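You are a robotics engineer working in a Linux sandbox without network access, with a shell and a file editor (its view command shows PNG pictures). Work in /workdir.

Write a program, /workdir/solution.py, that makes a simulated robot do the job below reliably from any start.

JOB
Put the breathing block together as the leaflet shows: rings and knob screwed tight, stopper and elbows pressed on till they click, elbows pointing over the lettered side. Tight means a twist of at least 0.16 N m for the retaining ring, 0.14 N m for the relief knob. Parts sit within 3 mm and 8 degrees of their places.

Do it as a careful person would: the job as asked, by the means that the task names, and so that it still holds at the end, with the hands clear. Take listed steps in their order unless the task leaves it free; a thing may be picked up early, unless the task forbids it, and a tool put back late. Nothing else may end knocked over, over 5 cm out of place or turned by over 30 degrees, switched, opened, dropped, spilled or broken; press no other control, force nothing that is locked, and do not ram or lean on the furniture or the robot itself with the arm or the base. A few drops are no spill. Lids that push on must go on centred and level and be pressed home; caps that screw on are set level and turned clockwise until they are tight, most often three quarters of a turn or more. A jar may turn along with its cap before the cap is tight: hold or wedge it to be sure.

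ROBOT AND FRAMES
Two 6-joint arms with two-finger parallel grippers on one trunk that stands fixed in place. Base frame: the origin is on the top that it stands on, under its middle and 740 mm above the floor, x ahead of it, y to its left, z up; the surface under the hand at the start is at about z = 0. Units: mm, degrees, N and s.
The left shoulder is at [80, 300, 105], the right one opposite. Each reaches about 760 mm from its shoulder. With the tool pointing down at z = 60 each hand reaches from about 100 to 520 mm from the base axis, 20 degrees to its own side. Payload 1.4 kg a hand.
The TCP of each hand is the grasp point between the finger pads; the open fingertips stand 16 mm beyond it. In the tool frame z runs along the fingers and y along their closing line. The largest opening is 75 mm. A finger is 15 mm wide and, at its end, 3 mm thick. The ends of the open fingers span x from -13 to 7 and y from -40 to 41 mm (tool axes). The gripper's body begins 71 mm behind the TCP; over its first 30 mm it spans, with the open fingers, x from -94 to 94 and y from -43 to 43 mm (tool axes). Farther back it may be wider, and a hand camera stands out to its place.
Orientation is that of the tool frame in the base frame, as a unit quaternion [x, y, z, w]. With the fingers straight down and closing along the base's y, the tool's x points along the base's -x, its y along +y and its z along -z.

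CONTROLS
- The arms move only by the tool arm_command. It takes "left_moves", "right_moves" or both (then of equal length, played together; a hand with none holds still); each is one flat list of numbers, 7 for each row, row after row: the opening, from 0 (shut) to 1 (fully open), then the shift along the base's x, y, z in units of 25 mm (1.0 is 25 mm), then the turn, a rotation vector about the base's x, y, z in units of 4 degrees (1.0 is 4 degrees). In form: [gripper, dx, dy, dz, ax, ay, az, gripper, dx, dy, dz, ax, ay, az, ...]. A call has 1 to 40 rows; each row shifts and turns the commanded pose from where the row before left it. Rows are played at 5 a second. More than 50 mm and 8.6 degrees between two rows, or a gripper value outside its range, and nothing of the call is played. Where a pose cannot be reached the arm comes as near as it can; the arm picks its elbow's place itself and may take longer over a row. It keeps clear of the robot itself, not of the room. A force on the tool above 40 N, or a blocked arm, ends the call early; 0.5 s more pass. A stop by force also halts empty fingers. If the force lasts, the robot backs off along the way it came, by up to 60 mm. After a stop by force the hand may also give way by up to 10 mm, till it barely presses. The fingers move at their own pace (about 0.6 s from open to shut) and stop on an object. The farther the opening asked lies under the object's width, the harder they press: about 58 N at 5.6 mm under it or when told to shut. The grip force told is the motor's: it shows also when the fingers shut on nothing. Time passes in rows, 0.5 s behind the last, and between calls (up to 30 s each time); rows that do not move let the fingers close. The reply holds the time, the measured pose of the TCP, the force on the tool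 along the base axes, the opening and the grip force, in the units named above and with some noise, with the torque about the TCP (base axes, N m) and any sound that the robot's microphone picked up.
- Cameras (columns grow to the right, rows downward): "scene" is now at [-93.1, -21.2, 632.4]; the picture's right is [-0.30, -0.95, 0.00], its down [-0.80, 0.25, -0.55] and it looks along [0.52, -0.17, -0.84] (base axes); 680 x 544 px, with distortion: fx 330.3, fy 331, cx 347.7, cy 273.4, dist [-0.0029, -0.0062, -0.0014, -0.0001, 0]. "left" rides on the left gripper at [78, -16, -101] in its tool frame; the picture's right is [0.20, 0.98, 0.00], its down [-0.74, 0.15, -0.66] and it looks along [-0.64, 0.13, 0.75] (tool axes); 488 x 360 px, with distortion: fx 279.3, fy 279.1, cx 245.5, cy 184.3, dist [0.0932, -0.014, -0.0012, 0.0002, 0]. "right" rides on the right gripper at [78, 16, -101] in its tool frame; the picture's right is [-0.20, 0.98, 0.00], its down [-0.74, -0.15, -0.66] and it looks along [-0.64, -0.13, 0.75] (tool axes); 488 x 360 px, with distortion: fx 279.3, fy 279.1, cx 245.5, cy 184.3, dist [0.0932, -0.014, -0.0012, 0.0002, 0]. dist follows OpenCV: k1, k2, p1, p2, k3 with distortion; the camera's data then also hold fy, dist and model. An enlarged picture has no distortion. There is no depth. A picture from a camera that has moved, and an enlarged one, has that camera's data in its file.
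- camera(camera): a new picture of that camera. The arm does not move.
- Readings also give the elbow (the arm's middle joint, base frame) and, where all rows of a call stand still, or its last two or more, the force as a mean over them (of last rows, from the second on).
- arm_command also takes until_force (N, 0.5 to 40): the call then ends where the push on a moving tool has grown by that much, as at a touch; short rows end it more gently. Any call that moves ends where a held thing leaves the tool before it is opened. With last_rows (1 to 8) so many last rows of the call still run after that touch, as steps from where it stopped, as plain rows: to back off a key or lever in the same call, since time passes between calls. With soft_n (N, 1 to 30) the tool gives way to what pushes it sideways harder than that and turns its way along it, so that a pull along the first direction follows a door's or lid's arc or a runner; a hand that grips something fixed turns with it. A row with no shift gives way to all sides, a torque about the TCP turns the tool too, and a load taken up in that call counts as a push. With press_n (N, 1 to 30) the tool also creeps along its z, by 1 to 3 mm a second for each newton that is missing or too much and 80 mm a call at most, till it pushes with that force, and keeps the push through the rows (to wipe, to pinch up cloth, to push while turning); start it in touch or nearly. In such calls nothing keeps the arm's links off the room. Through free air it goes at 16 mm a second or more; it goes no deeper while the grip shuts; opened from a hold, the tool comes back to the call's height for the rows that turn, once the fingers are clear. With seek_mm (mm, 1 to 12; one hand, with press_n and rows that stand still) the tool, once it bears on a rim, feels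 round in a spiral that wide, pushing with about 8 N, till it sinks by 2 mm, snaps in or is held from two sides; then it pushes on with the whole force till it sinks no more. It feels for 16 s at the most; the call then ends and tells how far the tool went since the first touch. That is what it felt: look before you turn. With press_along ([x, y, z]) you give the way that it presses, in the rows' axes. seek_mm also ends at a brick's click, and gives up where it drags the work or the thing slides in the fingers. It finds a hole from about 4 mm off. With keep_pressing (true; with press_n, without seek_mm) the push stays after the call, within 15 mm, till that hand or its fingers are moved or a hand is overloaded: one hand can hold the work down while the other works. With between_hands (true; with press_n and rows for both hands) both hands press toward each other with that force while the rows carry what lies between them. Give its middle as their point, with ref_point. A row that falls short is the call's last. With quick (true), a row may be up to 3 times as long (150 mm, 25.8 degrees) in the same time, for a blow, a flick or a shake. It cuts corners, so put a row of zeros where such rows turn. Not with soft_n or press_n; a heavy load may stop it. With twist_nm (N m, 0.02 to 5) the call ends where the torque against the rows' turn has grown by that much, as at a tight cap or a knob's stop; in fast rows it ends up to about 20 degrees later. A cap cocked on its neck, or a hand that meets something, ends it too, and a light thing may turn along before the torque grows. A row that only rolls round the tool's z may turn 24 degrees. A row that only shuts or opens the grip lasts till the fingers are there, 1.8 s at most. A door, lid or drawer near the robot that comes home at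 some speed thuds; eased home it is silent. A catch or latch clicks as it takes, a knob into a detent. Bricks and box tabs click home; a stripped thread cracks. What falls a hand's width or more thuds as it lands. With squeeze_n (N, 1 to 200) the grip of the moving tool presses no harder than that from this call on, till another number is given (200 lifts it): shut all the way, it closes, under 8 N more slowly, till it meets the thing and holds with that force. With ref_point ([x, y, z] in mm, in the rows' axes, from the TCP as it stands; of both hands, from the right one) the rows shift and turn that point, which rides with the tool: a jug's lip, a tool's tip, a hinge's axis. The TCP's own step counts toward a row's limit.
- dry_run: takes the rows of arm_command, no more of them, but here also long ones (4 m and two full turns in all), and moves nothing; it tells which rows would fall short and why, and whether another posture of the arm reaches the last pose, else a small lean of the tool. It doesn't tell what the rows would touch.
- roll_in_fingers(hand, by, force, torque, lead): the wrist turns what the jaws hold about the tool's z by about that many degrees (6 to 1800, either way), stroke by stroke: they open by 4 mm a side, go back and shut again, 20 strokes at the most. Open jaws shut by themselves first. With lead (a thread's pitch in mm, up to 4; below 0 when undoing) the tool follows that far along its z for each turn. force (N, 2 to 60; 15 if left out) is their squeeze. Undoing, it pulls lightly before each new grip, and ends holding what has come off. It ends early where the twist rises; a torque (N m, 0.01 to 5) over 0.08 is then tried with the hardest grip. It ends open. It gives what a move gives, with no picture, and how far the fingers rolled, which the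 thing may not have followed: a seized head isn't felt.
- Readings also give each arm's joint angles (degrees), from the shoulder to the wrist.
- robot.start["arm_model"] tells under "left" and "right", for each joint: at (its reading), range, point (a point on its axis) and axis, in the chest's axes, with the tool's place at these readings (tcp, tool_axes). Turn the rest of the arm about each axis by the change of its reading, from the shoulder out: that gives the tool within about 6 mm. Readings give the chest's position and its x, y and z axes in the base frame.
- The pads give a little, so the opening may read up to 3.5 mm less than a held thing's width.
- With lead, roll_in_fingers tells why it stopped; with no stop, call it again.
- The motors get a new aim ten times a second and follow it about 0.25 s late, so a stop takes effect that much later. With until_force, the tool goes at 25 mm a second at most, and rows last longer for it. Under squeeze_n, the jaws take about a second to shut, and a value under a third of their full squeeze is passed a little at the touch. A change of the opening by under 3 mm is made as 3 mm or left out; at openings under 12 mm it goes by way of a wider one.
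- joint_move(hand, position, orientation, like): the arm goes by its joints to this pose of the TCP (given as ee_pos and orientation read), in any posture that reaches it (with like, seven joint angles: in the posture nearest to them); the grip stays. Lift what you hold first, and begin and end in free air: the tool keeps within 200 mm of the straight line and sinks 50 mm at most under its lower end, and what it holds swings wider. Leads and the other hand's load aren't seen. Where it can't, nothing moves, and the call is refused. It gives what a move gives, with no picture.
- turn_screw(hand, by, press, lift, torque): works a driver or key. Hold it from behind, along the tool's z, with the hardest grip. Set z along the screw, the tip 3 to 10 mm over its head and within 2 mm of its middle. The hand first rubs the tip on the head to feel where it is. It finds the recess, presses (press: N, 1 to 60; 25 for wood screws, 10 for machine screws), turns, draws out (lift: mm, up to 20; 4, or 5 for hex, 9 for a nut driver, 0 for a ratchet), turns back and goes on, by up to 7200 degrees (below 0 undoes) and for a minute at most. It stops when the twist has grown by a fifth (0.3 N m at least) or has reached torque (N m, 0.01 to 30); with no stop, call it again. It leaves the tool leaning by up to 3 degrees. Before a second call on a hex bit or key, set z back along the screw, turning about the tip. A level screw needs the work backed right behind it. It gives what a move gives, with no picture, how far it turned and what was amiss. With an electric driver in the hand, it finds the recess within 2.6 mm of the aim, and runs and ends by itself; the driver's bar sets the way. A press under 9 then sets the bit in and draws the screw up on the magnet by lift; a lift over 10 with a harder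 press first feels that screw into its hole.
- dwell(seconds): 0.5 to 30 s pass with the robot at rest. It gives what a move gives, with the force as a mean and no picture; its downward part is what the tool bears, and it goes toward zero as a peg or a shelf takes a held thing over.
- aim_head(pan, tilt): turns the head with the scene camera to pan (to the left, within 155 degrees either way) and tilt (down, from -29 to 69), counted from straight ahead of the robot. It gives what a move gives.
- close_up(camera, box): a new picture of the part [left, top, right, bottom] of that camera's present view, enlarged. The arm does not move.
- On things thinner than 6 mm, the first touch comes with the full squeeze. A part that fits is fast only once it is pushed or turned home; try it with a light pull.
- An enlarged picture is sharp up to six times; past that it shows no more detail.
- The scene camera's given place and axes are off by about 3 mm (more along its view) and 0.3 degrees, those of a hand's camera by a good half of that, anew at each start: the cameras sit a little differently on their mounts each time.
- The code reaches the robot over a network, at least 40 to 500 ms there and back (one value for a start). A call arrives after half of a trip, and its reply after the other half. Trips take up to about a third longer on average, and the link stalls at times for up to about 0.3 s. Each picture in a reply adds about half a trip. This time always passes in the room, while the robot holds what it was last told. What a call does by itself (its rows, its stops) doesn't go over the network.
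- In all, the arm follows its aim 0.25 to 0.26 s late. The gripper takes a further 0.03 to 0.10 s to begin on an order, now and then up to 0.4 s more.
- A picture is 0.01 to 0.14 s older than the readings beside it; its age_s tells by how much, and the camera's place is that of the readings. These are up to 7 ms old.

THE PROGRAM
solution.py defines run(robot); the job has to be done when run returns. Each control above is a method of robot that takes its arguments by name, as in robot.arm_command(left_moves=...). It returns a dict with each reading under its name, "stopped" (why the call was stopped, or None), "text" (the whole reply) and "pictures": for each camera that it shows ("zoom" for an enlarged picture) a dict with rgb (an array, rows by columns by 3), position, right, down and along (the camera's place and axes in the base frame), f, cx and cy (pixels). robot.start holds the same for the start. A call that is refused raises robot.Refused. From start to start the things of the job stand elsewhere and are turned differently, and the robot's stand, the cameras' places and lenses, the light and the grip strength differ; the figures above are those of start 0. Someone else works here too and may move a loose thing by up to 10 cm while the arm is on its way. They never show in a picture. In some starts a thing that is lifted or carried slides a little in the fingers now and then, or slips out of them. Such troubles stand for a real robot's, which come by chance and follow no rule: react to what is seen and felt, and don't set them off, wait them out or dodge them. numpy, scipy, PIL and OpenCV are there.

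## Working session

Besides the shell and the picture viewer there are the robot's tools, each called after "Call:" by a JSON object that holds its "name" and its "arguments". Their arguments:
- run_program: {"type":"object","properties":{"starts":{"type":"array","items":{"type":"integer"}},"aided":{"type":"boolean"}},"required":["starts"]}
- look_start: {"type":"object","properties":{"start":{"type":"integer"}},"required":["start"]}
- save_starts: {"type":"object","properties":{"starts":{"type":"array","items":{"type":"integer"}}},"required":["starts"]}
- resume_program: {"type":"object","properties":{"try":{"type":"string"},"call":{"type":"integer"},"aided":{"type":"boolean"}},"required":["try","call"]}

Start 0 reads:
t: 0.0
left_ee_pos: [399.4, 297.0, 120.3]
left_orientation: [-0.004, 1.0, -0.003, 0.004]
left_ft_force: [0.5, 0.0, 0.8]
left_moment: [0.01, 0.0, 0.02]
left_grip_width: 74.9
left_gripper_force: 0.1
left_joint angles: [0.2, 24.6, 0.0, 75.6, 79.4, 89.6, 0.7]
left_elbow: [190.0, 299.2, 345.0]
right_ee_pos: [177.2, -529.4, 130.8]
right_orientation: [0.004, 1.0, 0.002, -0.007]
right_ft_force: [0.4, -0.4, 1.0]
right_moment: [0.01, 0.0, 0.01]
right_grip_width: 74.9
right_gripper_force: 0.1
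right_joint angles: [-54.7, 2.4, 0.0, 101.0, 77.3, 90.5, -54.1]
right_elbow: [78.0, -325.2, 369.0]
chest position: [-0.2, -0.1, 104.9]
chest axes: [[1.0, 0.0, 0.0], [0.0, 1.0, 0.0], [0.0, 0.0, 1.0]]
head pan, tilt: [-17.5, 56.8]
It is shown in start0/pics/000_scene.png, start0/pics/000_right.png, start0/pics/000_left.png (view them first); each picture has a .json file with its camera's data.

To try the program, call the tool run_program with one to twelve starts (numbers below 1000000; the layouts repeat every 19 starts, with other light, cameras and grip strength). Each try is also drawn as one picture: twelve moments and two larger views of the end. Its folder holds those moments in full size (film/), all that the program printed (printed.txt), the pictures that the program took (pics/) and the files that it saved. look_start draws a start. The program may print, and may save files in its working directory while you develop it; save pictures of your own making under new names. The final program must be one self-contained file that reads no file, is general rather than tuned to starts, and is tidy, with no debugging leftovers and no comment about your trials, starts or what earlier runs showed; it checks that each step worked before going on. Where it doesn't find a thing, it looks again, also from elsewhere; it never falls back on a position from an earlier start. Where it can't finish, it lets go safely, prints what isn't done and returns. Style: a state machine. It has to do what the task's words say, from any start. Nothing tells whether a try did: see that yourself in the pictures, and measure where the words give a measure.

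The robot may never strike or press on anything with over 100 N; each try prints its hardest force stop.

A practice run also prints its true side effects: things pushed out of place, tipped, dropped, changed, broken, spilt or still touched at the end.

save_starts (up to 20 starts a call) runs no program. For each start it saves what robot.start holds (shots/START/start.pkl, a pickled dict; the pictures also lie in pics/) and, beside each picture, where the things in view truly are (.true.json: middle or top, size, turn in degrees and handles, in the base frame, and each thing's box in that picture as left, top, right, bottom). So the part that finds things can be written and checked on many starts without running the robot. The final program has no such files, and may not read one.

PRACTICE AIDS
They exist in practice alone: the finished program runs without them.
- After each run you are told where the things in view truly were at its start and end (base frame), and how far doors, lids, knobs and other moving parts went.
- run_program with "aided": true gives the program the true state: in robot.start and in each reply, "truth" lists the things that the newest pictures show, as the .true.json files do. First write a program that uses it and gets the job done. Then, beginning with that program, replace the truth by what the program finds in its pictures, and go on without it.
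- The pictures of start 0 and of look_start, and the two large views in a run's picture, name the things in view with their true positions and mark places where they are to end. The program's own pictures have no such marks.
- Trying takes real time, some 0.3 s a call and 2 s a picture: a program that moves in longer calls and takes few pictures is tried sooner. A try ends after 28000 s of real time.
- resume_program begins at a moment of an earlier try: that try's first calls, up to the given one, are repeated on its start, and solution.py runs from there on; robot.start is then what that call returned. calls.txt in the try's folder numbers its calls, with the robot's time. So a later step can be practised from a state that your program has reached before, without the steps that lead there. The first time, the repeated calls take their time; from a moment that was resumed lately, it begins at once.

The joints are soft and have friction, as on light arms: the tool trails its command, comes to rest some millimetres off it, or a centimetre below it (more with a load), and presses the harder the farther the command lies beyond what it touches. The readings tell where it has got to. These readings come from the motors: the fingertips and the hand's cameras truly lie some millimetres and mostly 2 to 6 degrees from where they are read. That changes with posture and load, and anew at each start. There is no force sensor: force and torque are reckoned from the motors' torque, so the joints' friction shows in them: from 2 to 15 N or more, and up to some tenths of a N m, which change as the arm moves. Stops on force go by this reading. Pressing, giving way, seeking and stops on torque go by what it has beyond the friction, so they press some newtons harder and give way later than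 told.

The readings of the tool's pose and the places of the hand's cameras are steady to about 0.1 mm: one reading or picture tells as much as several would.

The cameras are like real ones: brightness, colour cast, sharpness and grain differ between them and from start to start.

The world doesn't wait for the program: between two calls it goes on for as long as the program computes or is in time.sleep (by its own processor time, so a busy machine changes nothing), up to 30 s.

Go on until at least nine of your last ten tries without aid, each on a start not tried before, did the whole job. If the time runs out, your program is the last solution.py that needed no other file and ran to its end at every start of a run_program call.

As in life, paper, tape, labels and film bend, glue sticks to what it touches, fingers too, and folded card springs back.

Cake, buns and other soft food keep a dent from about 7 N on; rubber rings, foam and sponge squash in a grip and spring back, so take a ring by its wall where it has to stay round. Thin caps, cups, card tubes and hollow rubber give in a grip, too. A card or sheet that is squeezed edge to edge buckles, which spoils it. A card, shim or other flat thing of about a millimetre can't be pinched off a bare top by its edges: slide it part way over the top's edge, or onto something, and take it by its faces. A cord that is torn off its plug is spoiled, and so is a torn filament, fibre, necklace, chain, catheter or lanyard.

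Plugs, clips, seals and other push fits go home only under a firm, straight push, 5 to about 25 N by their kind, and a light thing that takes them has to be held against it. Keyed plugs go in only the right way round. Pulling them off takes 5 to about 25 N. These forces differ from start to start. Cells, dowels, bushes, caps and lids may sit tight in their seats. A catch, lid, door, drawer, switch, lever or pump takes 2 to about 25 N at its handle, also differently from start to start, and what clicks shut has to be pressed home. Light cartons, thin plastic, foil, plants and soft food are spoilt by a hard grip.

```bash
cd /workdir; ls -laR . | head -50; cat start0/pics/*.json; nproc; free -g; python3 -c "import cv2, numpy, scipy; print(cv2.__version__, numpy.__version__, scipy.__version__)"
```

```text
.:
total 16
drwxr-xr-x  4 agent agent 4096 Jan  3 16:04 .
drwxr-xr-x 22 root  root  4096 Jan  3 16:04 ..
drwxr-xr-x  2 agent agent 4096 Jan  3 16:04 pics
drwxr-xr-x  3 agent agent 4096 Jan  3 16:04 start0

./pics:
total 8
drwxr-xr-x 2 agent agent 4096 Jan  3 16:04 .
drwxr-xr-x 4 agent agent 4096 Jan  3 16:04 ..

./start0:
total 12
drwxr-xr-x 3 agent agent 4096 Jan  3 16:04 .
drwxr-xr-x 4 agent agent 4096 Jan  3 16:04 ..
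drwxr-xr-x 2 agent agent 4096 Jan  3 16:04 pics

./start0/pics:
total 1060
drwxr-xr-x 2 agent agent   4096 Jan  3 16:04 .
drwxr-xr-x 3 agent agent   4096 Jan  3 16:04 ..
-rw-r--r-- 1 agent agent    272 Jan  1  1970 000_left.json
-rw-r--r-- 1 agent agent 232501 Jan  1  1970 000_left.png
-rw-r--r-- 1 agent agent    275 Jan  1  1970 000_right.json
-rw-r--r-- 1 agent agent 244613 Jan  1  1970 000_right.png
-rw-r--r-- 1 agent agent    277 Jan  1  1970 000_scene.json
-rw-r--r-- 1 agent agent 583676 Jan  1  1970 000_scene.png
{"position": [321.0, 279.6, 220.0], "right": [-0.2096, 0.9778, -0.0093], "down": [0.7331, 0.1633, 0.6602], "along": [0.647, 0.1316, -0.751], "f": 279.3, "cx": 245.5, "cy": 184.3, "fy": 279.1, "dist": [0.0932, -0.014, -0.0012, 0.0002, 0], "model": "radial", "age_s": 0.075}{"position": [100.9, -512.4, 232.9], "right": [0.2134, 0.977, -0.0004], "down": [0.7461, -0.1626, 0.6456], "along": [0.6307, -0.1381, -0.7637], "f": 279.3, "cx": 245.5, "cy": 184.3, "fy": 279.1, "dist": [0.0932, -0.014, -0.0012, 0.0002, 0], "model": "radial", "age_s": 0.082}{"position": [-93.1, -21.2, 632.4], "right": [-0.3015, -0.9535, 0.0], "down": [-0.7977, 0.2522, -0.5478], "along": [0.5223, -0.1651, -0.8366], "f": 330.3, "cx": 347.7, "cy": 273.4, "fy": 331.0, "dist": [-0.0029, -0.0062, -0.0014, -0.0001, 0], "model": "radial", "age_s": 0.066}2
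               total        used        free      shared  buff/cache   available
Mem:               3           0           3           0           0           3
Swap:              0           0           0
4.12.0 2.3.5 1.16.1
```

View /workdir/start0/pics/000_scene.png

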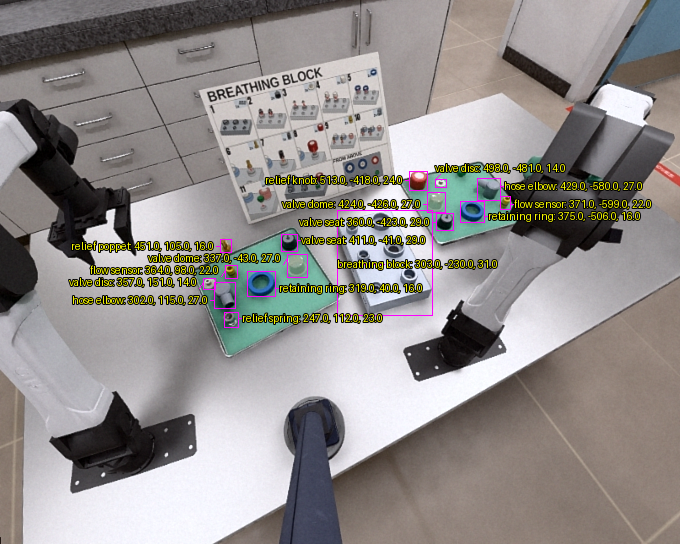

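View /workdir/start0/pics/000_right.png

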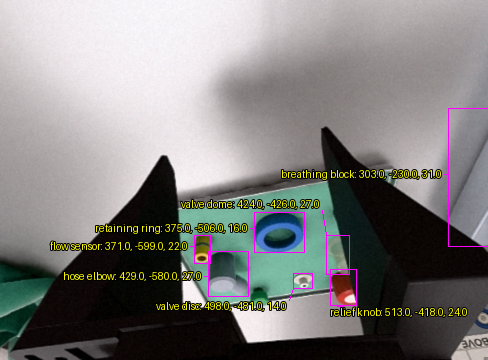

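View /workdir/start0/pics/000_left.png

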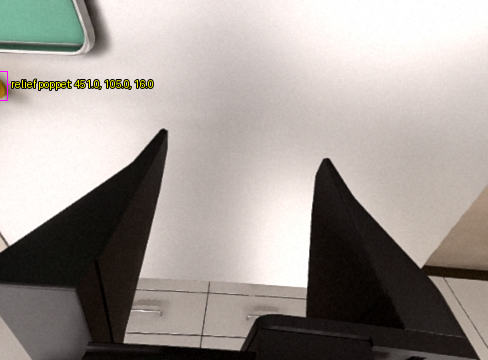

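Call:
{"name": "save_starts", "arguments": {"starts": [0,1,2,3,4,5,6,7,8,9,10,11,12,13,14,15,16,17,18]}}

```text
shots/0: start.pkl, pics/000_scene.true.json, pics/000_right.true.json, pics/000_left.true.json
shots/1: start.pkl, pics/000_scene.true.json, pics/000_right.true.json, pics/000_left.true.json
shots/2: start.pkl, pics/000_scene.true.json, pics/000_right.true.json, pics/000_left.true.json
shots/3: start.pkl, pics/000_scene.true.json, pics/000_right.true.json, pics/000_left.true.json
shots/4: start.pkl, pics/000_scene.true.json, pics/000_right.true.json, pics/000_left.true.json
shots/5: start.pkl, pics/000_scene.true.json, pics/000_right.true.json, pics/000_left.true.json
shots/6: start.pkl, pics/000_scene.true.json, pics/000_right.true.json, pics/000_left.true.json
shots/7: start.pkl, pics/000_scene.true.json, pics/000_right.true.json, pics/000_left.true.json
shots/8: start.pkl, pics/000_scene.true.json, pics/000_right.true.json, pics/000_left.true.json
shots/9: start.pkl, pics/000_scene.true.json, pics/000_right.true.json, pics/000_left.true.json
shots/10: start.pkl, pics/000_scene.true.json, pics/000_right.true.json, pics/000_left.true.json
shots/11: start.pkl, pics/000_scene.true.json, pics/000_right.true.json, pics/000_left.true.json
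shots/12: start.pkl, pics/000_scene.true.json, pics/000_right.true.json, pics/000_left.true.json
shots/13: start.pkl, pics/000_scene.true.json, pics/000_right.true.json, pics/000_left.true.json
shots/14: start.pkl, pics/000_scene.true.json, pics/000_right.true.json, pics/000_left.true.json
shots/15: start.pkl, pics/000_scene.true.json, pics/000_right.true.json, pics/000_left.true.json
shots/16: start.pkl, pics/000_scene.true.json, pics/000_right.true.json, pics/000_left.true.json
shots/17: start.pkl, pics/000_scene.true.json, pics/000_right.true.json, pics/000_left.true.json
shots/18: start.pkl, pics/000_scene.true.json, pics/000_right.true.json, pics/000_left.true.json
```

```bash
cd /workdir; cat > solution.py <<'EOF'
import numpy as np
def run(robot):
    s = robot.start
    print({k:v for k,v in s.items() if k not in ('pictures',)})
    r = robot.close_up(camera='scene', box=[190,40,410,230])
    print(r['text'])
    for box in ([200,85,310,175],[290,55,400,145],[215,135,325,225],[300,105,410,195],[330,210,440,320],[195,220,345,360],[400,150,550,250]):
        r = robot.close_up(camera='scene', box=box)
    print({k:(v if k!='rgb' else v.shape) for k,v in r['pictures']['zoom'].items()})
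EOF
```

```text
(no output)
```

Call:
{"name": "run_program", "arguments": {"starts": [0], "aided": true}}

```text
start 0: the program ran to its end; ended at 4 s after 8 calls; force stops 0; side effects: none; picture: runs/002_start0/film.png
truly, at the start (base frame, mm): breathing block middle [303.0, -230.0, 31.0], turned -180.0 degrees; valve seat middle [411.0, -41.0, 29.0], turned -40.0 degrees; valve disc middle [357.0, 151.0, 14.0], turned 49.0 degrees; valve dome middle [337.0, -43.0, 27.0], turned -77.0 degrees; flow sensor middle [364.0, 98.0, 22.0], turned -33.0 degrees; valve seat middle [360.0, -423.0, 29.0], turned -172.0 degrees; valve disc middle [498.0, -481.0, 14.0], turned -149.0 degrees; valve dome middle [424.0, -426.0, 27.0], turned -89.0 degrees; flow sensor middle [371.0, -599.0, 22.0], turned 115.0 degrees; relief poppet middle [451.0, 105.0, 16.0], turned 177.0 degrees; relief spring middle [247.0, 112.0, 23.0], turned -146.0 degrees; retaining ring middle [319.0, 40.0, 16.0], turned -77.0 degrees; hose elbow middle [302.0, 115.0, 27.0], turned -77.0 degrees; retaining ring middle [375.0, -506.0, 16.0], turned -2.0 degrees; hose elbow middle [429.0, -580.0, 27.0], turned 121.0 degrees; relief knob middle [513.0, -418.0, 24.0], turned -24.0 degrees
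truly, at the end (base frame, mm): breathing block middle [303.0, -230.0, 31.0], turned -180.0 degrees; valve seat middle [411.0, -41.0, 29.0], turned -40.0 degrees; valve disc middle [357.0, 151.0, 14.0], turned 49.0 degrees; valve dome middle [337.0, -43.0, 27.0], turned -77.0 degrees; flow sensor middle [364.0, 98.0, 22.0], turned -33.0 degrees; valve seat middle [360.0, -423.0, 29.0], turned -172.0 degrees; valve disc middle [498.0, -481.0, 14.0], turned -149.0 degrees; valve dome middle [424.0, -426.0, 27.0], turned -89.0 degrees; flow sensor middle [371.0, -599.0, 22.0], turned 115.0 degrees; relief poppet middle [451.0, 105.0, 16.0], turned 177.0 degrees; relief spring middle [247.0, 112.0, 23.0], turned -146.0 degrees; retaining ring middle [319.0, 40.0, 16.0], turned -77.0 degrees; hose elbow middle [302.0, 115.0, 27.0], turned -77.0 degrees; retaining ring middle [375.0, -506.0, 16.0], turned -2.0 degrees; hose elbow middle [429.0, -580.0, 27.0], turned 121.0 degrees; relief knob middle [513.0, -418.0, 24.0], turned -24.0 degrees
 [247.0, 112.0, 23.0], 'size': [20.0, 20.0, 30.0], 'yaw': -146.0, 'tilt': 0, 'foot_top_z': [8.0, 38.0]}, {'name': 'retaining ring', 'centre': [319.0, 40.0, 16.0], 'size': [56.0, 56.0, 16.0], 'yaw': -77.0, 'tilt': 0, 'foot_top_z': [8.0, 24.0]}, {'name': 'hose elbow', 'centre': [302.0, 115.0, 27.0], 'size': [34.0, 56.0, 38.0], 'yaw': -77.0, 'tilt': 0, 'foot_top_z': [8.0, 46.0]}, {'name': 'retaining ring', 'centre': [375.0, -506.0, 16.0], 'size': [56.0, 56.0, 16.0], 'yaw': -2.0, 'tilt': 0, 'foot_top_z': [8.0, 24.0]}, {'name': 'hose elbow', 'centre': [429.0, -580.0, 27.0], 'size': [34.0, 56.0, 38.0], 'yaw': 121.0, 'tilt': 0, 'foot_top_z': [8.0, 46.0]}, {'name': 'relief knob', 'centre': [513.0, -418.0, 24.0], 'size': [44.0, 44.0, 32.0], 'yaw':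 -24.0, 'tilt': 0, 'foot_top_z': [8.0, 40.0]}], 'arm_model': {'left': {'at': [0.24, 24.6, 0.01, 75.58, 79.41, 89.6, 0.71], 'range': [[-148.0, 173.0], [-88.0, 118.0], [0.0, 0.0], [2.0, 175.0], [-88.0, 88.0], [2.0, 178.0], [-118.0, 118.0]], 'point': [[60.0, 300.0, -40.9], [80.0, 299.9, 0.0], [80.0, 299.9, 0.0], [189.9, 299.4, 240.1], [441.6, 298.4, 255.8], [481.7, 298.2, 182.1], [442.4, 298.2, 146.6]], 'axis': [[0.0, 0.0, -1.0], [0.0042, 1.0, 0.0], [0.0, 0.0, 0.0], [0.0042, 1.0, 0.0], [0.0042, 1.0, 0.0], [1.0, -0.0042, 0.0072], [-0.0072, 0.0069, 1.0]], 'slides': [False, False, False, False, False, False, False], 'tcp': [399.4, 296.9, 15.2], 'tool_axes': [[-0.9999, -0.0082, -0.0071], [-0.0082, 0.9999, -0.007], [0.0072, -0.0069, -1.0]]}, 'right': {'at': [-54.65, 2.37, 0.0, 100.97, 77.25, 90.5, -54.12], 'range': [[-148.0, 173.0], [-88.0, 118.0], [0.0, 0.0], [2.0, 175.0], [-88.0, 88.0], [2.0, 178.0], [-118.0, 118.0]], 'point': [[60.0, -300.0, -40.9], [71.6, -316.3, 0.0], [71.6, -316.3, 0.0], [77.9, -325.2, 263.8], [223.8, -531.0, 265.6], [246.2, -562.6, 191.2], [222.9, -530.2, 156.3]], 'axis': [[0.0, 0.0, 1.0], [0.8157, 0.5785, 0.0], [0.0, 0.0, 0.0], [0.8157, 0.5785, 0.0], [0.8157, 0.5785, 0.0], [-0.5785, 0.8156, 0.0105], [-0.0132, 0.0035, -0.9999]], 'slides': [False, False, False, False, False, False, False], 'tcp': [177.2, -529.4, 25.9], 'tool_axes': [[-0.9999, 0.0093, 0.0132], [0.0093, 1.0, 0.0034], [-0.0132, 0.0035, -0.9999]]}}}
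2.87 times; it has an f, cx and cy of its own
{'position': array([-93.1, -21.2, 632.4]), 'right': array([-0.3015, -0.9535,  0.    ]), 'down': array([-0.7977,  0.2522, -0.5478]), 'along': array([ 0.5223, -0.1651, -0.8366]), 'f': 1492.5, 'cx': -236.2, 'cy': 603.2, 'age_s': 0.094, 'rgb': (545, 680, 3)}
```

```bash
cd /workdir; ls -R runs | head -50; cat runs/002_start0/printed.txt | head -c 5000; echo; cat runs/002_start0/calls.txt; cat shots/0/pics/000_scene.true.json
```

```text
runs:
002_start0

runs/002_start0:
calls.txt
film
film.png
pics
printed.txt
solution.py

runs/002_start0/film:
00_0s.png
01_0s.png
02_0s.png
03_0s.png
04_0s.png
05_0s.png
06_4s.png
07_4s.png
08_4s.png
09_4s.png
10_4s.png
11_4s.png

runs/002_start0/pics:
000_left.json
000_left.png
000_right.json
000_right.png
000_scene.json
000_scene.png
001_zoom.json
001_zoom.png
002_zoom.json
002_zoom.png
003_zoom.json
003_zoom.png
004_zoom.json
004_zoom.png
005_zoom.json
005_zoom.png
006_zoom.json
006_zoom.png
007_zoom.json
007_zoom.png
008_zoom.json
008_zoom.png
{'stopped': None, 'text': 't: 0.0\nleft_ee_pos: [399.4, 297.0, 120.3]\nleft_orientation: [-0.004, 1.0, -0.003, 0.004]\nleft_ft_force: [0.5, 0.0, 0.8]\nleft_moment: [0.01, 0.0, 0.02]\nleft_grip_width: 74.9\nleft_gripper_force: 0.1\nleft_joint angles: [0.2, 24.6, 0.0, 75.6, 79.4, 89.6, 0.7]\nleft_elbow: [190.0, 299.2, 345.0]\nright_ee_pos: [177.2, -529.4, 130.8]\nright_orientation: [0.004, 1.0, 0.002, -0.007]\nright_ft_force: [0.4, -0.4, 1.0]\nright_moment: [0.01, 0.0, 0.01]\nright_grip_width: 74.9\nright_gripper_force: 0.1\nright_joint angles: [-54.7, 2.4, 0.0, 101.0, 77.3, 90.5, -54.1]\nright_elbow: [78.0, -325.2, 369.0]\nchest position: [-0.2, -0.1, 104.9]\nchest axes: [[1.0, 0.0, 0.0], [0.0, 1.0, 0.0], [0.0, 0.0, 1.0]]\nhead pan, tilt: [-17.5, 56.8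]', 't': 0.0, 'left_ee_pos': [399.4, 297.0, 120.3], 'left_orientation': [-0.004, 1.0, -0.003, 0.004], 'left_ft_force': [0.5, 0.0, 0.8], 'left_moment': [0.01, 0.0, 0.02], 'left_grip_width': 74.9, 'left_gripper_force': 0.1, 'left_joint angles': [0.2, 24.6, 0.0, 75.6, 79.4, 89.6, 0.7], 'left_elbow': [190.0, 299.2, 345.0], 'right_ee_pos': [177.2, -529.4, 130.8], 'right_orientation': [0.004, 1.0, 0.002, -0.007], 'right_ft_force': [0.4, -0.4, 1.0], 'right_moment': [0.01, 0.0, 0.01], 'right_grip_width': 74.9, 'right_gripper_force': 0.1, 'right_joint angles': [-54.7, 2.4, 0.0, 101.0, 77.3, 90.5, -54.1], 'right_elbow': [78.0, -325.2, 369.0], 'chest position': [-0.2, -0.1, 104.9], 'chest axes': [[1.0, 0.0, 0.0], [0.0, 1.0, 0.0], [0.0, 0.0, 1.0]], 'head pan, tilt': [-17.5, 56.8], 'truth': [{'name': 'breathing block', 'centre': [303.0, -230.0, 31.0], 'size': [240.0, 140.0, 62.0], 'yaw': -180.0, 'tilt': 0, 'foot_top_z': [0.0, 62.0]}, {'name': 'valve seat', 'centre': [411.0, -41.0, 29.0], 'size': [37.0, 37.0, 41.0], 'yaw': -40.0, 'tilt': 0, 'foot_top_z': [8.0, 49.0]}, {'name': 'valve disc', 'centre': [357.0, 151.0, 14.0], 'size': [27.0, 27.0, 12.0], 'yaw': 49.0, 'tilt': 0, 'foot_top_z': [8.0, 20.0]}, {'name': 'valve dome', 'centre': [337.0, -43.0, 27.0], 'size': [45.0, 45.0, 37.0], 'yaw': -77.0, 'tilt': 0, 'foot_top_z': [8.0, 45.0]}, {'name': 'flow sensor', 'centre': [364.0, 98.0, 22.0], 'size': [18.0, 18.0, 28.0], 'yaw': -33.0, 'tilt': 0, 'foot_top_z': [8.0, 36.0]}, {'name': 'valve seat', 'centre': [360.0, -423.0, 29.0], 'size': [37.0, 37.0, 41.0], 'yaw': -172.0, 'tilt': 0, 'foot_top_z': [8.0, 49.0]}, {'name': 'valve disc', 'centre': [498.0, -481.0, 14.0], 'size': [27.0, 27.0, 12.0], 'yaw': -149.0, 'tilt': 0, 'foot_top_z': [8.0, 20.0]}, {'name': 'valve dome', 'centre': [424.0, -426.0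, 27.0], 'size': [45.0, 45.0, 37.0], 'yaw': -89.0, 'tilt': 0, 'foot_top_z': [8.0, 45.0]}, {'name': 'flow sensor', 'centre': [371.0, -599.0, 22.0], 'size': [18.0, 18.0, 28.0], 'yaw': 115.0, 'tilt': 0, 'foot_top_z': [8.0, 36.0]}, {'name': 'relief poppet', 'centre': [451.0, 105.0, 16.0], 'size': [21.0, 21.0, 32.0], 'yaw': 177.0, 'tilt': 0, 'foot_top_z': [0.0, 32.0]}, {'name': 'relief spring', 'centre': [247.0, 112.0, 23.0], 'size': [20.0, 20.0, 30.0], 'yaw': -146.0, 'tilt': 0, 'foot_top_z': [8.0, 38.0]}, {'name': 'retaining ring', 'centre': [319.0, 40.0, 16.0], 'size': [56.0, 56.0, 16.0], 'yaw': -77.0, 'tilt': 0, 'foot_top_z': [8.0, 24.0]}, {'name': 'hose elbow', 'centre': [302.0, 115.0, 27.0], 'size': [34.0, 56.0, 38.0], 'yaw': -77.0, 'tilt': 0, 'foot_top_z': [8.0, 46.0]}, {'name': 'retaining ring', 'centre': [375.0, -506.0, 16.0], 'size': [56.0, 56.0, 16.0], 'yaw': -2.0, 'tilt': 0, 'foot_top_z': [8.0, 24.0]}, {'name': 'hose elbow', 'centre': [429.0, -580.0, 27.0], 'size': [34.0, 56.0, 38.0], 'yaw': 121.0, 'tilt': 0, 'foot_top_z': [8.0, 46.0]}, {'name': 'relief knob', 'centre': [513.0, -418.0, 24.0], 'size': [44.0, 44.0, 32.0], 'yaw': -24.0, 'tilt': 0, 'foot_top_z': [8.0, 40.0]}], 'arm_model': {'left': {'at': [0.24, 24.6, 0.01, 75.58, 79.41, 89.6, 0.71], 'range': [[-148.0, 173.0], [-88.0, 118.0], [0.0, 0.0], [2.0, 175.0], [-88.0, 88.0], [2.0, 178.0], [-118.0, 118.0]], 'point': [[60.0, 300.0, -40.9], [80.0, 299.9, 0.0], [80.0, 299.9, 0.0], [189.9, 299.4, 240.1], [441.6, 298.4, 255.8], [481.7, 298.2, 182.1], [442.4, 298.2, 146.6]], 'axis': [[0.0, 0.0, -1.0], [0.0042, 1.0, 0.0], [0.0, 0.0, 0.0], [0.0042, 1.0, 0.0], [0.0042, 1.0, 0.0], [1.0, -0.0042, 0.0072], [-0.0072, 0.0069, 1.0]], 'slides': [False, False, False, False, False, False, False], 'tcp': [399.4, 296.9, 15.2], 'tool_axes':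 [[-0.9999, -0.0082, -0.0071], [-0.0082, 0.9999, -0.007], [0.0072, -0.0069, -1.0]]}, 'right': {'at': [-54.65, 2.37, 0.0, 100.97, 77.25, 90.5, -54.12], 'range': [[-148.0, 173.0], [-88.0, 118.0], [0.0, 0.0], [2.0, 175.0], [-88.0, 88.0], [2.0, 178.0], [-118.0, 118.0]], 'point': [[60.0, -300.0, -40.9], [71.6, -316.3, 0.0], [71.6, -316.3, 0.0], [77.9, -325.2, 263.8], [223.8, -531.0, 265.6], [246.2, -562.6, 191.2], [222.9, -530.2, 156.3]], 'axis': [[0.0, 0.0, 1.0], [0.8157, 0.5785, 0.0], [0.0, 0.0, 0.0], [0.8157, 0.5785, 0.0], [0.8157, 0.5785, 0.0], [-0.5785, 0.8156, 0.0105], [-0.0132, 0.0035, -0.9999]], 'slides': [False, False,
1 0.2 s close_up
2 0.8 s close_up
3 1.4 s close_up
4 1.9 s close_up
5 2.4 s close_up
6 3.0 s close_up
7 3.5 s close_up
8 4.0 s close_up
{"time_s": 0.0, "things": [{"name": "breathing block", "centre": [303.0, -230.0, 31.0], "size": [240.0, 140.0, 62.0], "yaw": -180.0, "tilt": 0, "foot_top_z": [0.0, 62.0], "box": [337, 210, 432, 315]}, {"name": "valve seat", "centre": [411.0, -41.0, 29.0], "size": [37.0, 37.0, 41.0], "yaw": -40.0, "tilt": 0, "foot_top_z": [8.0, 49.0], "box": [281, 234, 297, 251]}, {"name": "valve disc", "centre": [357.0, 151.0, 14.0], "size": [27.0, 27.0, 12.0], "yaw": 49.0, "tilt": 0, "foot_top_z": [8.0, 20.0], "box": [203, 278, 215, 289]}, {"name": "valve dome", "centre": [337.0, -43.0, 27.0], "size": [45.0, 45.0, 37.0], "yaw": -77.0, "tilt": 0, "foot_top_z": [8.0, 45.0], "box": [287, 254, 307, 277]}, {"name": "flow sensor", "centre": [364.0, 98.0, 22.0], "size": [18.0, 18.0, 28.0], "yaw": -33.0, "tilt": 0, "foot_top_z": [8.0, 36.0], "box": [225, 265, 237, 278]}, {"name": "valve seat", "centre": [360.0, -423.0, 29.0], "size": [37.0, 37.0, 41.0], "yaw": -172.0, "tilt": 0, "foot_top_z": [8.0, 49.0], "box": [436, 213, 453, 230]}, {"name":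 "valve disc", "centre": [498.0, -481.0, 14.0], "size": [27.0, 27.0, 12.0], "yaw": -149.0, "tilt": 0, "foot_top_z": [8.0, 20.0], "box": [435, 179, 446, 187]}, {"name": "valve dome", "centre": [424.0, -426.0, 27.0], "size": [45.0, 45.0, 37.0], "yaw": -89.0, "tilt": 0, "foot_top_z": [8.0, 45.0], "box": [427, 192, 445, 212]}, {"name": "flow sensor", "centre": [371.0, -599.0, 22.0], "size": [18.0, 18.0, 28.0], "yaw": 115.0, "tilt": 0, "foot_top_z": [8.0, 36.0], "box": [500, 196, 510, 209]}, {"name": "relief poppet", "centre": [451.0, 105.0, 16.0], "size": [21.0, 21.0, 32.0], "yaw": 177.0, "tilt": 0, "foot_top_z": [0.0, 32.0], "box": [220, 239, 231, 252]}, {"name": "relief spring", "centre": [247.0, 112.0, 23.0], "size": [20.0, 20.0, 30.0], "yaw": -146.0, "tilt": 0, "foot_top_z": [8.0, 38.0], "box": [224, 312, 238, 327]}, {"name": "retaining ring", "centre": [319.0, 40.0, 16.0], "size": [56.0, 56.0, 16.0], "yaw": -77.0, "tilt": 0, "foot_top_z": [8.0, 24.0], "box": [247, 271, 275, 296]}, {"name": "hose elbow", "centre": [302.0, 115.0, 27.0], "size": [34.0, 56.0, 38.0], "yaw": -77.0, "tilt": 0, "foot_top_z": [8.0, 46.0], "box": [214, 282, 235, 308]}, {"name": "retaining ring", "centre": [375.0, -506.0, 16.0], "size": [56.0, 56.0, 16.0], "yaw": -2.0, "tilt": 0, "foot_top_z": [8.0, 24.0], "box": [460, 201, 484, 222]}, {"name": "hose elbow", "centre": [429.0, -580.0, 27.0], "size": [34.0, 56.0, 38.0], "yaw": 121.0, "tilt": 0, "foot_top_z": [8.0, 46.0], "box": [477, 178, 500, 200]}, {"name": "relief knob", "centre": [513.0, -418.0, 24.0], "size": [44.0, 44.0, 32.0], "yaw": -24.0, "tilt": 0, "foot_top_z": [8.0, 40.0], "box": [409, 171, 427, 190]}]}
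```

View /workdir/runs/002_start0/pics/001_zoom.png

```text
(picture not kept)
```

View /workdir/runs/002_start0/pics/002_zoom.png

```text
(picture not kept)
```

View /workdir/runs/002_start0/pics/003_zoom.png

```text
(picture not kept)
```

View /workdir/runs/002_start0/pics/004_zoom.png

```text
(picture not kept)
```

View /workdir/runs/002_start0/pics/005_zoom.png

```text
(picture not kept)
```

View /workdir/runs/002_start0/pics/006_zoom.png

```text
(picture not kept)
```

View /workdir/runs/002_start0/pics/007_zoom.png

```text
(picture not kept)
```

View /workdir/runs/002_start0/pics/008_zoom.png

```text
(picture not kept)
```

View /workdir/runs/002_start0/film.png

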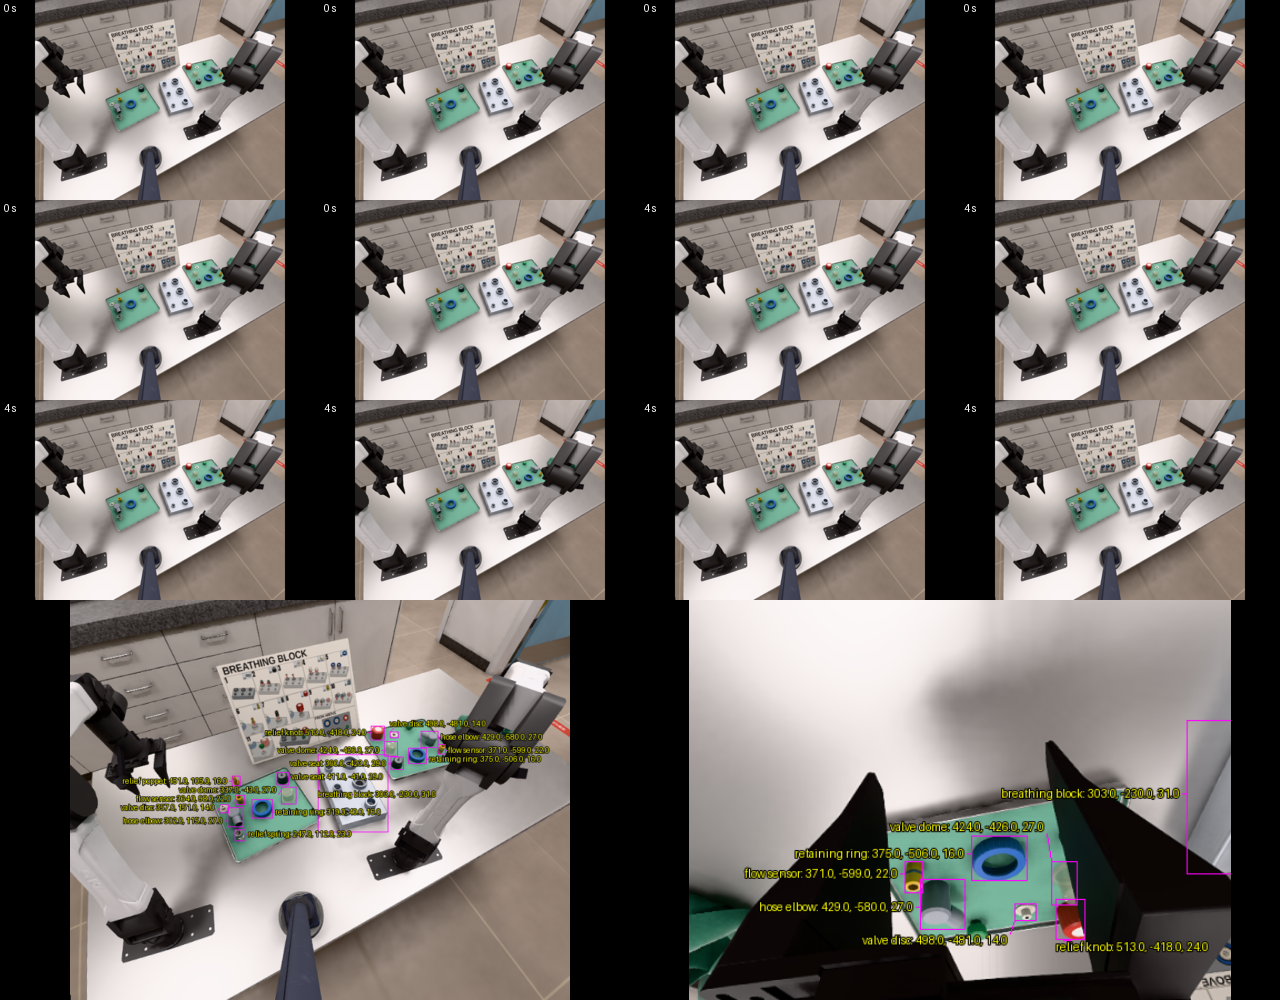

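```bash
cd /workdir; mkdir -p tmp; cat > tmp/ov.py <<'EOF'
import pickle, json, numpy as np, cv2
ims=[]
for s in range(19):
    d=pickle.load(open(f'shots/{s}/start.pkl','rb'))
    t=json.load(open(f'shots/{s}/pics/000_scene.true.json'))['things']
    print(s, 'L',d['left_ee_pos'],'R',d['right_ee_pos'],d['head pan, tilt'], d['pictures']['scene']['position'], d['chest position'])
    print('   ', '; '.join(f"{x['name'].split()[-1]} {int(x['centre'][0])},{int(x['centre'][1])},{int(x['foot_top_z'][0])} y{int(x['yaw'])}"+(f" t{x['tilt']}" if x['tilt'] else '') for x in t))
    im=d['pictures']['scene']['rgb'][:,:,::-1].copy()
    cv2.putText(im,str(s),(10,30),0,1,(0,0,255),2)
    ims.append(im)
for k in range(0,19,6):
    g=ims[k:k+6]
    while len(g)<6: g.append(np.zeros_like(ims[0]))
    cv2.imwrite(f'tmp/ov{k//6}.png',np.vstack([np.hstack(g[:3]),np.hstack(g[3:])]))
print(d.keys()); print({k:(v if k!='rgb' else v.shape) for k,v in d['pictures']['left'].items()})
EOF
python3 tmp/ov.py
```

```text
0 L [399.4, 297.0, 120.3] R [177.2, -529.4, 130.8] [-17.5, 56.8] [-93.1 -21.2 632.4] [-0.2, -0.1, 104.9]
    block 303,-230,0 y-180; seat 411,-41,8 y-40; disc 357,151,8 y49; dome 337,-43,8 y-77; sensor 364,98,8 y-33; seat 360,-423,8 y-172; disc 498,-481,8 y-149; dome 424,-426,8 y-89; sensor 371,-599,8 y115; poppet 451,105,0 y177; spring 247,112,8 y-146; ring 319,40,8 y-77; elbow 302,115,8 y-77; ring 375,-506,8 y-2; elbow 429,-580,8 y121; knob 513,-418,8 y-24
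1 L [399.2, 296.5, 124.7] R [399.0, -296.8, 130.8] [-8.6, 62.3] [-96.7  -9.6 625.9] [-0.3, -0.1, 104.8]
    block 294,-121,0 y6; seat 228,61,8 y-74; disc 287,76,8 y30; dome 328,281,8 y67; sensor 173,243,8 y-39; seat 300,-343,8 y-90; disc 323,-452,8 y-169; dome 376,-343,8 y-90; sensor 441,-513,8 y175; poppet 350,59,8 y-85; spring 350,101,8 y-75; ring 312,149,8 y-156; elbow 263,226,8 y-70; ring 378,-428,8 y-90; elbow 380,-505,8 y-90; knob 454,-350,8 y-90
2 L [399.3, 296.6, 113.4] R [399.2, -295.9, 130.6] [-7.4, 55.7] [-89.2  -9.2 633.8] [-0.1, -0.0, 104.9]
    block 352,-95,0 y139; seat 285,139,8 y172; disc 420,327,8 y-82; dome 403,105,8 y-50; sensor 294,194,8 y-33; seat 291,-328,8 y-84; dome 357,-312,8 y95; poppet 435,268,8 y-108; spring 347,95,8 y-65; ring 358,205,8 y39; elbow 313,307,8 y-7; ring 377,-405,8 y-84; elbow 458,-477,8 y175; knob 445,-346,8 y155; stopper 455,-402,8 y-84; tray 341,209,0 y-86
3 L [399.4, 296.2, 120.2] R [231.0, -498.3, 130.5] [-8.3, 57.1] [-90.9 -10.2 632. ] [0.1, 0.0, 104.9]
    block 404,-125,0 y-153; seat 191,2,8 y-57; disc 295,167,8 y68; dome 281,28,8 y-38; sensor 212,231,8 y118; seat 488,-360,8 y-56; disc 683,-332,8 y-3; dome 551,-317,8 y-56; sensor 553,-437,8 y116; poppet 233,189,8 y67; spring 266,127,8 y84; ring 195,102,8 y-142; elbow 146,190,8 y-143; ring 615,-377,8 y-135; elbow 634,-481,8 y65; knob 609,-285,8 y8
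4 L [399.6, 296.7, 121.0] R [399.5, -296.6, 130.5] [-1.6, 56.5] [-89.6  -2.  632.7] [0.1, -0.1, 105.0]
    block 314,-6,0 y-6; seat 279,212,8 y-92; disc 453,282,8 y74; dome 295,398,8 y120; sensor 330,123,-3 y-12 t90; seat 269,-248,8 y-91; disc 286,-340,8 y-68; dome 350,-222,8 y-113; sensor 287,-385,8 y-92; poppet 406,200,8 y-91; spring 443,326,8 y-29; ring 360,271,8 y103; elbow 435,388,8 y113; ring 345,-335,8 y-91; elbow 332,-442,8 y-38; knob 436,-250,8 y-128
5 L [398.9, 295.9, 129.9] R [398.8, -296.4, 130.7] [2.2, 54.0] [-87.    2.8 635.9] [-0.2, 0.0, 104.9]
    block 305,20,0 y-179; seat 354,193,8 y-45; disc 325,346,8 y-104; dome 462,198,8 y-124; sensor 344,467,-3 y-11 t90; seat 253,-287,8 y-101; disc 298,-354,8 y108; dome 349,-214,8 y178; sensor 256,-243,8 y10; poppet 497,374,8 y7; spring 487,334,8 y72; ring 387,303,8 y-96; elbow 397,380,8 y-96; ring 322,-294,8 y-100; elbow 412,-398,8 y102; knob 410,-232,8 y-100
6 L [399.4, 296.0, 133.1] R [399.4, -296.3, 130.8] [-16.7, 65.1] [-102.   -17.4  622.9] [0.1, -0.0, 105.0]
    block 292,-134,0 y24; seat 275,109,8 y-108; disc 298,154,8 y164; dome 360,54,8 y-3; sensor 309,220,8 y-23; seat 199,-329,8 y-108; dome 305,-539,8 y-110; poppet 433,129,8 y115; spring 450,212,8 y9; ring 367,155,8 y152; elbow 349,280,8 y58; ring 226,-448,8 y-106; elbow 199,-536,8 y-10; knob 278,-367,8 y143; stopper 379,-360,8 y159; tray 372,161,0 y-108
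7 L [399.1, 296.5, 130.3] R [156.7, -536.9, 131.0] [-24.1, 54.6] [-93.9 -29.6 635. ] [0.0, 0.0, 104.9]
    block 320,-245,0 y173; seat 256,0,8 y59; disc 430,91,8 y-11; dome 404,-68,8 y161; sensor 278,134,8 y-98; seat 254,-452,8 y-57; disc 251,-534,8 y113; dome 316,-483,8 y-176; sensor 370,-576,8 y127; poppet 414,-8,8 y173; spring 353,-59,8 y138; ring 344,47,8 y-98; elbow 356,124,8 y-98; ring 308,-558,8 y-95; elbow 322,-663,8 y74; knob 396,-501,8 y-6
8 L [399.6, 296.2, 118.7] R [399.5, -296.7, 130.6] [-1.9, 54.8] [-87.8  -2.4 634.8] [-0.2, 0.1, 105.1]
    block 308,-13,0 y-55; seat 288,234,8 y-94; disc 294,314,8 y-94; dome 364,229,8 y-94; sensor 459,363,8 y163; seat 268,-224,8 y-92; disc 261,-378,8 y169; dome 344,-226,8 y-92; sensor 527,-283,0 y94; poppet 423,195,8 y95; spring 469,191,8 y107; ring 372,313,8 y-94; elbow 328,399,8 y180; ring 354,-299,8 y-1; elbow 363,-423,8 y-13; knob 421,-237,8 y-92
9 L [399.7, 295.6, 129.3] R [399.6, -297.0, 131.1] [-4.3, 60.5] [-94.1  -5.  628. ] [0.2, -0.3, 105.0]
    block 306,-48,0 y-168; seat 234,135,8 y-88; disc 231,215,8 y-88; dome 310,137,8 y-88; sensor 228,297,8 y-88; seat 248,-261,8 y-86; disc 270,-365,8 y164; sensor 430,-400,8 y42; poppet 413,178,8 y108; spring 402,235,8 y-99; ring 309,222,8 y-88; elbow 386,300,8 y-35; ring 332,-340,8 y-86; elbow 370,-439,8 y-29; knob 402,-258,8 y-86; stopper 242,-183,0 y74
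10 L [399.1, 296.4, 130.6] R [212.2, -511.6, 131.3] [-14.8, 55.1] [-90.3 -18.4 634.6] [-0.1, 0.1, 105.0]
    block 316,-133,0 y-91; seat 451,177,8 y-64; disc 302,203,8 y-112; dome 332,77,8 y-31; sensor 322,255,8 y-22; seat 377,-461,8 y109; disc 222,-448,8 y59; dome 379,-536,8 y156; sensor 427,-456,0 y86; poppet 414,107,8 y82; spring 404,263,8 y-88; ring 377,179,8 y-112; elbow 483,258,8 y145; ring 299,-445,8 y-97; elbow 275,-534,8 y56; knob 384,-377,8 y-97
11 L [399.4, 295.9, 130.1] R [399.5, -296.8, 130.5] [-7.7, 59.0] [-92.9  -9.  629.7] [0.0, -0.1, 105.0]
    block 351,-42,0 y-109; seat 478,203,8 y81; disc 337,306,8 y-44; dome 499,351,8 y10; sensor 311,247,8 y27; seat 265,-261,8 y-98; disc 260,-321,8 y-78; dome 330,-277,8 y91; poppet 359,184,8 y170; spring 412,217,8 y-142; ring 397,285,8 y-100; elbow 422,376,8 y-33; ring 330,-356,8 y-98; elbow 413,-437,8 y174; knob 416,-290,8 y-98; tray 394,281,0 y-100
12 L [399.4, 296.3, 132.5] R [399.3, -297.0, 130.7] [-10.5, 57.0] [-91.2 -12.8 632.2] [0.0, -0.0, 105.0]
    block 284,-42,0 y131; seat 306,154,8 y-103; disc 390,110,8 y-26; dome 506,296,8 y123; sensor 465,205,8 y63; seat 329,-402,8 y-121; disc 198,-339,8 y-71; dome 229,-267,8 y180; sensor 305,-227,8 y-9; poppet 468,87,8 y16; spring 508,229,8 y-158; ring 401,220,8 y-103; elbow 401,302,8 y-25; ring 267,-338,8 y-94; knob 348,-267,8 y-94; stopper 344,-349,8 y-94
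13 L [398.9, 296.7, 130.4] R [399.8, -296.6, 130.7] [-8.2, 57.5] [-91.3  -9.9 631.4] [0.1, -0.0, 104.8]
    block 302,4,0 y132; seat 325,194,8 y-71; disc 524,344,8 y-141; dome 406,165,8 y-85; sensor 368,373,8 y-108; seat 212,-314,8 y172; disc 251,-200,8 y-169; dome 308,-206,8 y-103; sensor 433,-325,-3 y-102 t90; poppet 579,250,-9 y-118 t99; spring 474,288,8 y-77; ring 430,355,8 y78; elbow 346,284,8 y57; ring 291,-300,8 y-16; elbow 319,-389,8 y-94; knob 395,-217,8 y-143
14 L [398.8, 296.5, 130.2] R [157.0, -536.3, 130.9] [-21.3, 45.9] [-84.9 -29.3 646.8] [-0.1, 0.1, 105.0]
    block 318,-202,0 y130; seat 238,28,8 y-7; disc 235,83,8 y-90; dome 311,-21,8 y149; sensor 462,154,-3 y-90 t90; seat 239,-428,8 y-92; disc 236,-508,8 y-92; dome 315,-431,8 y-92; sensor 232,-606,8 y-97; poppet 417,1,8 y11; spring 381,176,8 y95; ring 313,87,8 y-90; elbow 248,140,8 y172; ring 318,-506,8 y-4; elbow 288,-600,8 y-124; knob 392,-442,8 y-92
15 L [399.5, 296.0, 130.0] R [399.5, -296.6, 130.6] [-35.4, 47.8] [-95.6 -45.8 644.1] [0.1, -0.0, 105.0]
    block 287,-311,0 y163; seat 236,-102,8 y-106; disc 321,-136,8 y-8; dome 407,-102,8 y-122; sensor 280,20,8 y44; seat 137,-515,8 y-109; disc 148,-672,8 y-34; dome 209,-540,8 y-109; sensor 282,-606,8 y32; poppet 434,-1,8 y-118; spring 441,43,8 y-162; ring 334,-41,8 y-106; elbow 360,51,8 y-78; ring 138,-600,8 y155; elbow 237,-711,8 y-51; knob 270,-548,8 y172
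16 L [399.6, 296.5, 119.1] R [399.1, -296.2, 130.7] [-28.7, 61.8] [-103.3  -31.   626.5] [-0.1, 0.1, 105.0]
    block 247,-217,0 y-92; seat 310,189,8 y-32; disc 269,21,8 y23; dome 339,3,8 y34; sensor 433,149,8 y-61; seat 146,-417,8 y-102; disc 129,-495,8 y-102; sensor 134,-587,8 y110; poppet 400,-47,8 y-12; spring 394,81,8 y-13; ring 324,90,8 y62; elbow 384,173,8 y-45; ring 204,-516,8 y-102; elbow 232,-586,8 y72; leaflet 529,-255,0 y-102; tray 338,87,0 y-109
17 L [399.5, 296.3, 129.7] R [398.7, -296.3, 130.8] [10.5, 52.2] [-86.4  13.7 638.2] [0.0, 0.0, 105.0]
    block 312,73,0 y-41; seat 327,317,8 y-161; disc 489,321,8 y-95; dome 411,272,8 y-166; seat 284,-115,8 y51; disc 227,-315,8 y154; dome 419,-168,8 y-137; sensor 294,-326,8 y93; poppet 510,195,0 y121; ring 420,362,8 y-102; elbow 420,464,8 y126; ring 242,-200,8 y-126; elbow 408,-310,8 y122; knob 326,-219,8 y-146; stopper 395,-236,8 y-97; tray 417,358,0 y-102
18 L [399.4, 296.0, 133.7] R [399.4, -297.2, 130.6] [-12.8, 51.9] [-86.6 -16.7 638.6] [-0.0, 0.0, 104.8]
    block 335,-138,0 y-78; seat 224,40,8 y-75; disc 203,117,8 y-75; dome 364,109,8 y31; sensor 182,196,8 y-75; seat 307,-361,8 y46; dome 375,-327,8 y136; sensor 379,-454,8 y-84; poppet 325,195,8 y-154; spring 318,246,8 y-22; ring 277,143,8 y-75; elbow 258,217,8 y-75; ring 473,-512,8 y-82; knob 449,-353,8 y-85; stopper 437,-432,8 y-90; tray 377,-431,0 y-85
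dict_keys(['stopped', 'text', 't', 'left_ee_pos', 'left_orientation', 'left_ft_force', 'left_moment', 'left_grip_width', 'left_gripper_force', 'left_joint angles', 'left_elbow', 'right_ee_pos', 'right_orientation', 'right_ft_force', 'right_moment', 'right_grip_width', 'right_gripper_force', 'right_joint angles', 'right_elbow', 'chest position', 'chest axes', 'head pan, tilt', 'pictures', 'arm_model'])
{'position': array([321.4, 279. , 233.4]), 'right': array([-0.2125,  0.9771, -0.0112]), 'down': array([0.7313, 0.1667, 0.6614]), 'along': array([ 0.6482,  0.1323, -0.75  ]), 'f': 279.3, 'cx': 245.5, 'cy': 184.3, 'fy': 279.1, 'dist': array([ 0.0932, -0.014 , -0.0012,  0.0002,  0.    ]), 'model': 'radial', 'age_s': 0.052, 'rgb': (360, 488, 3)}
```

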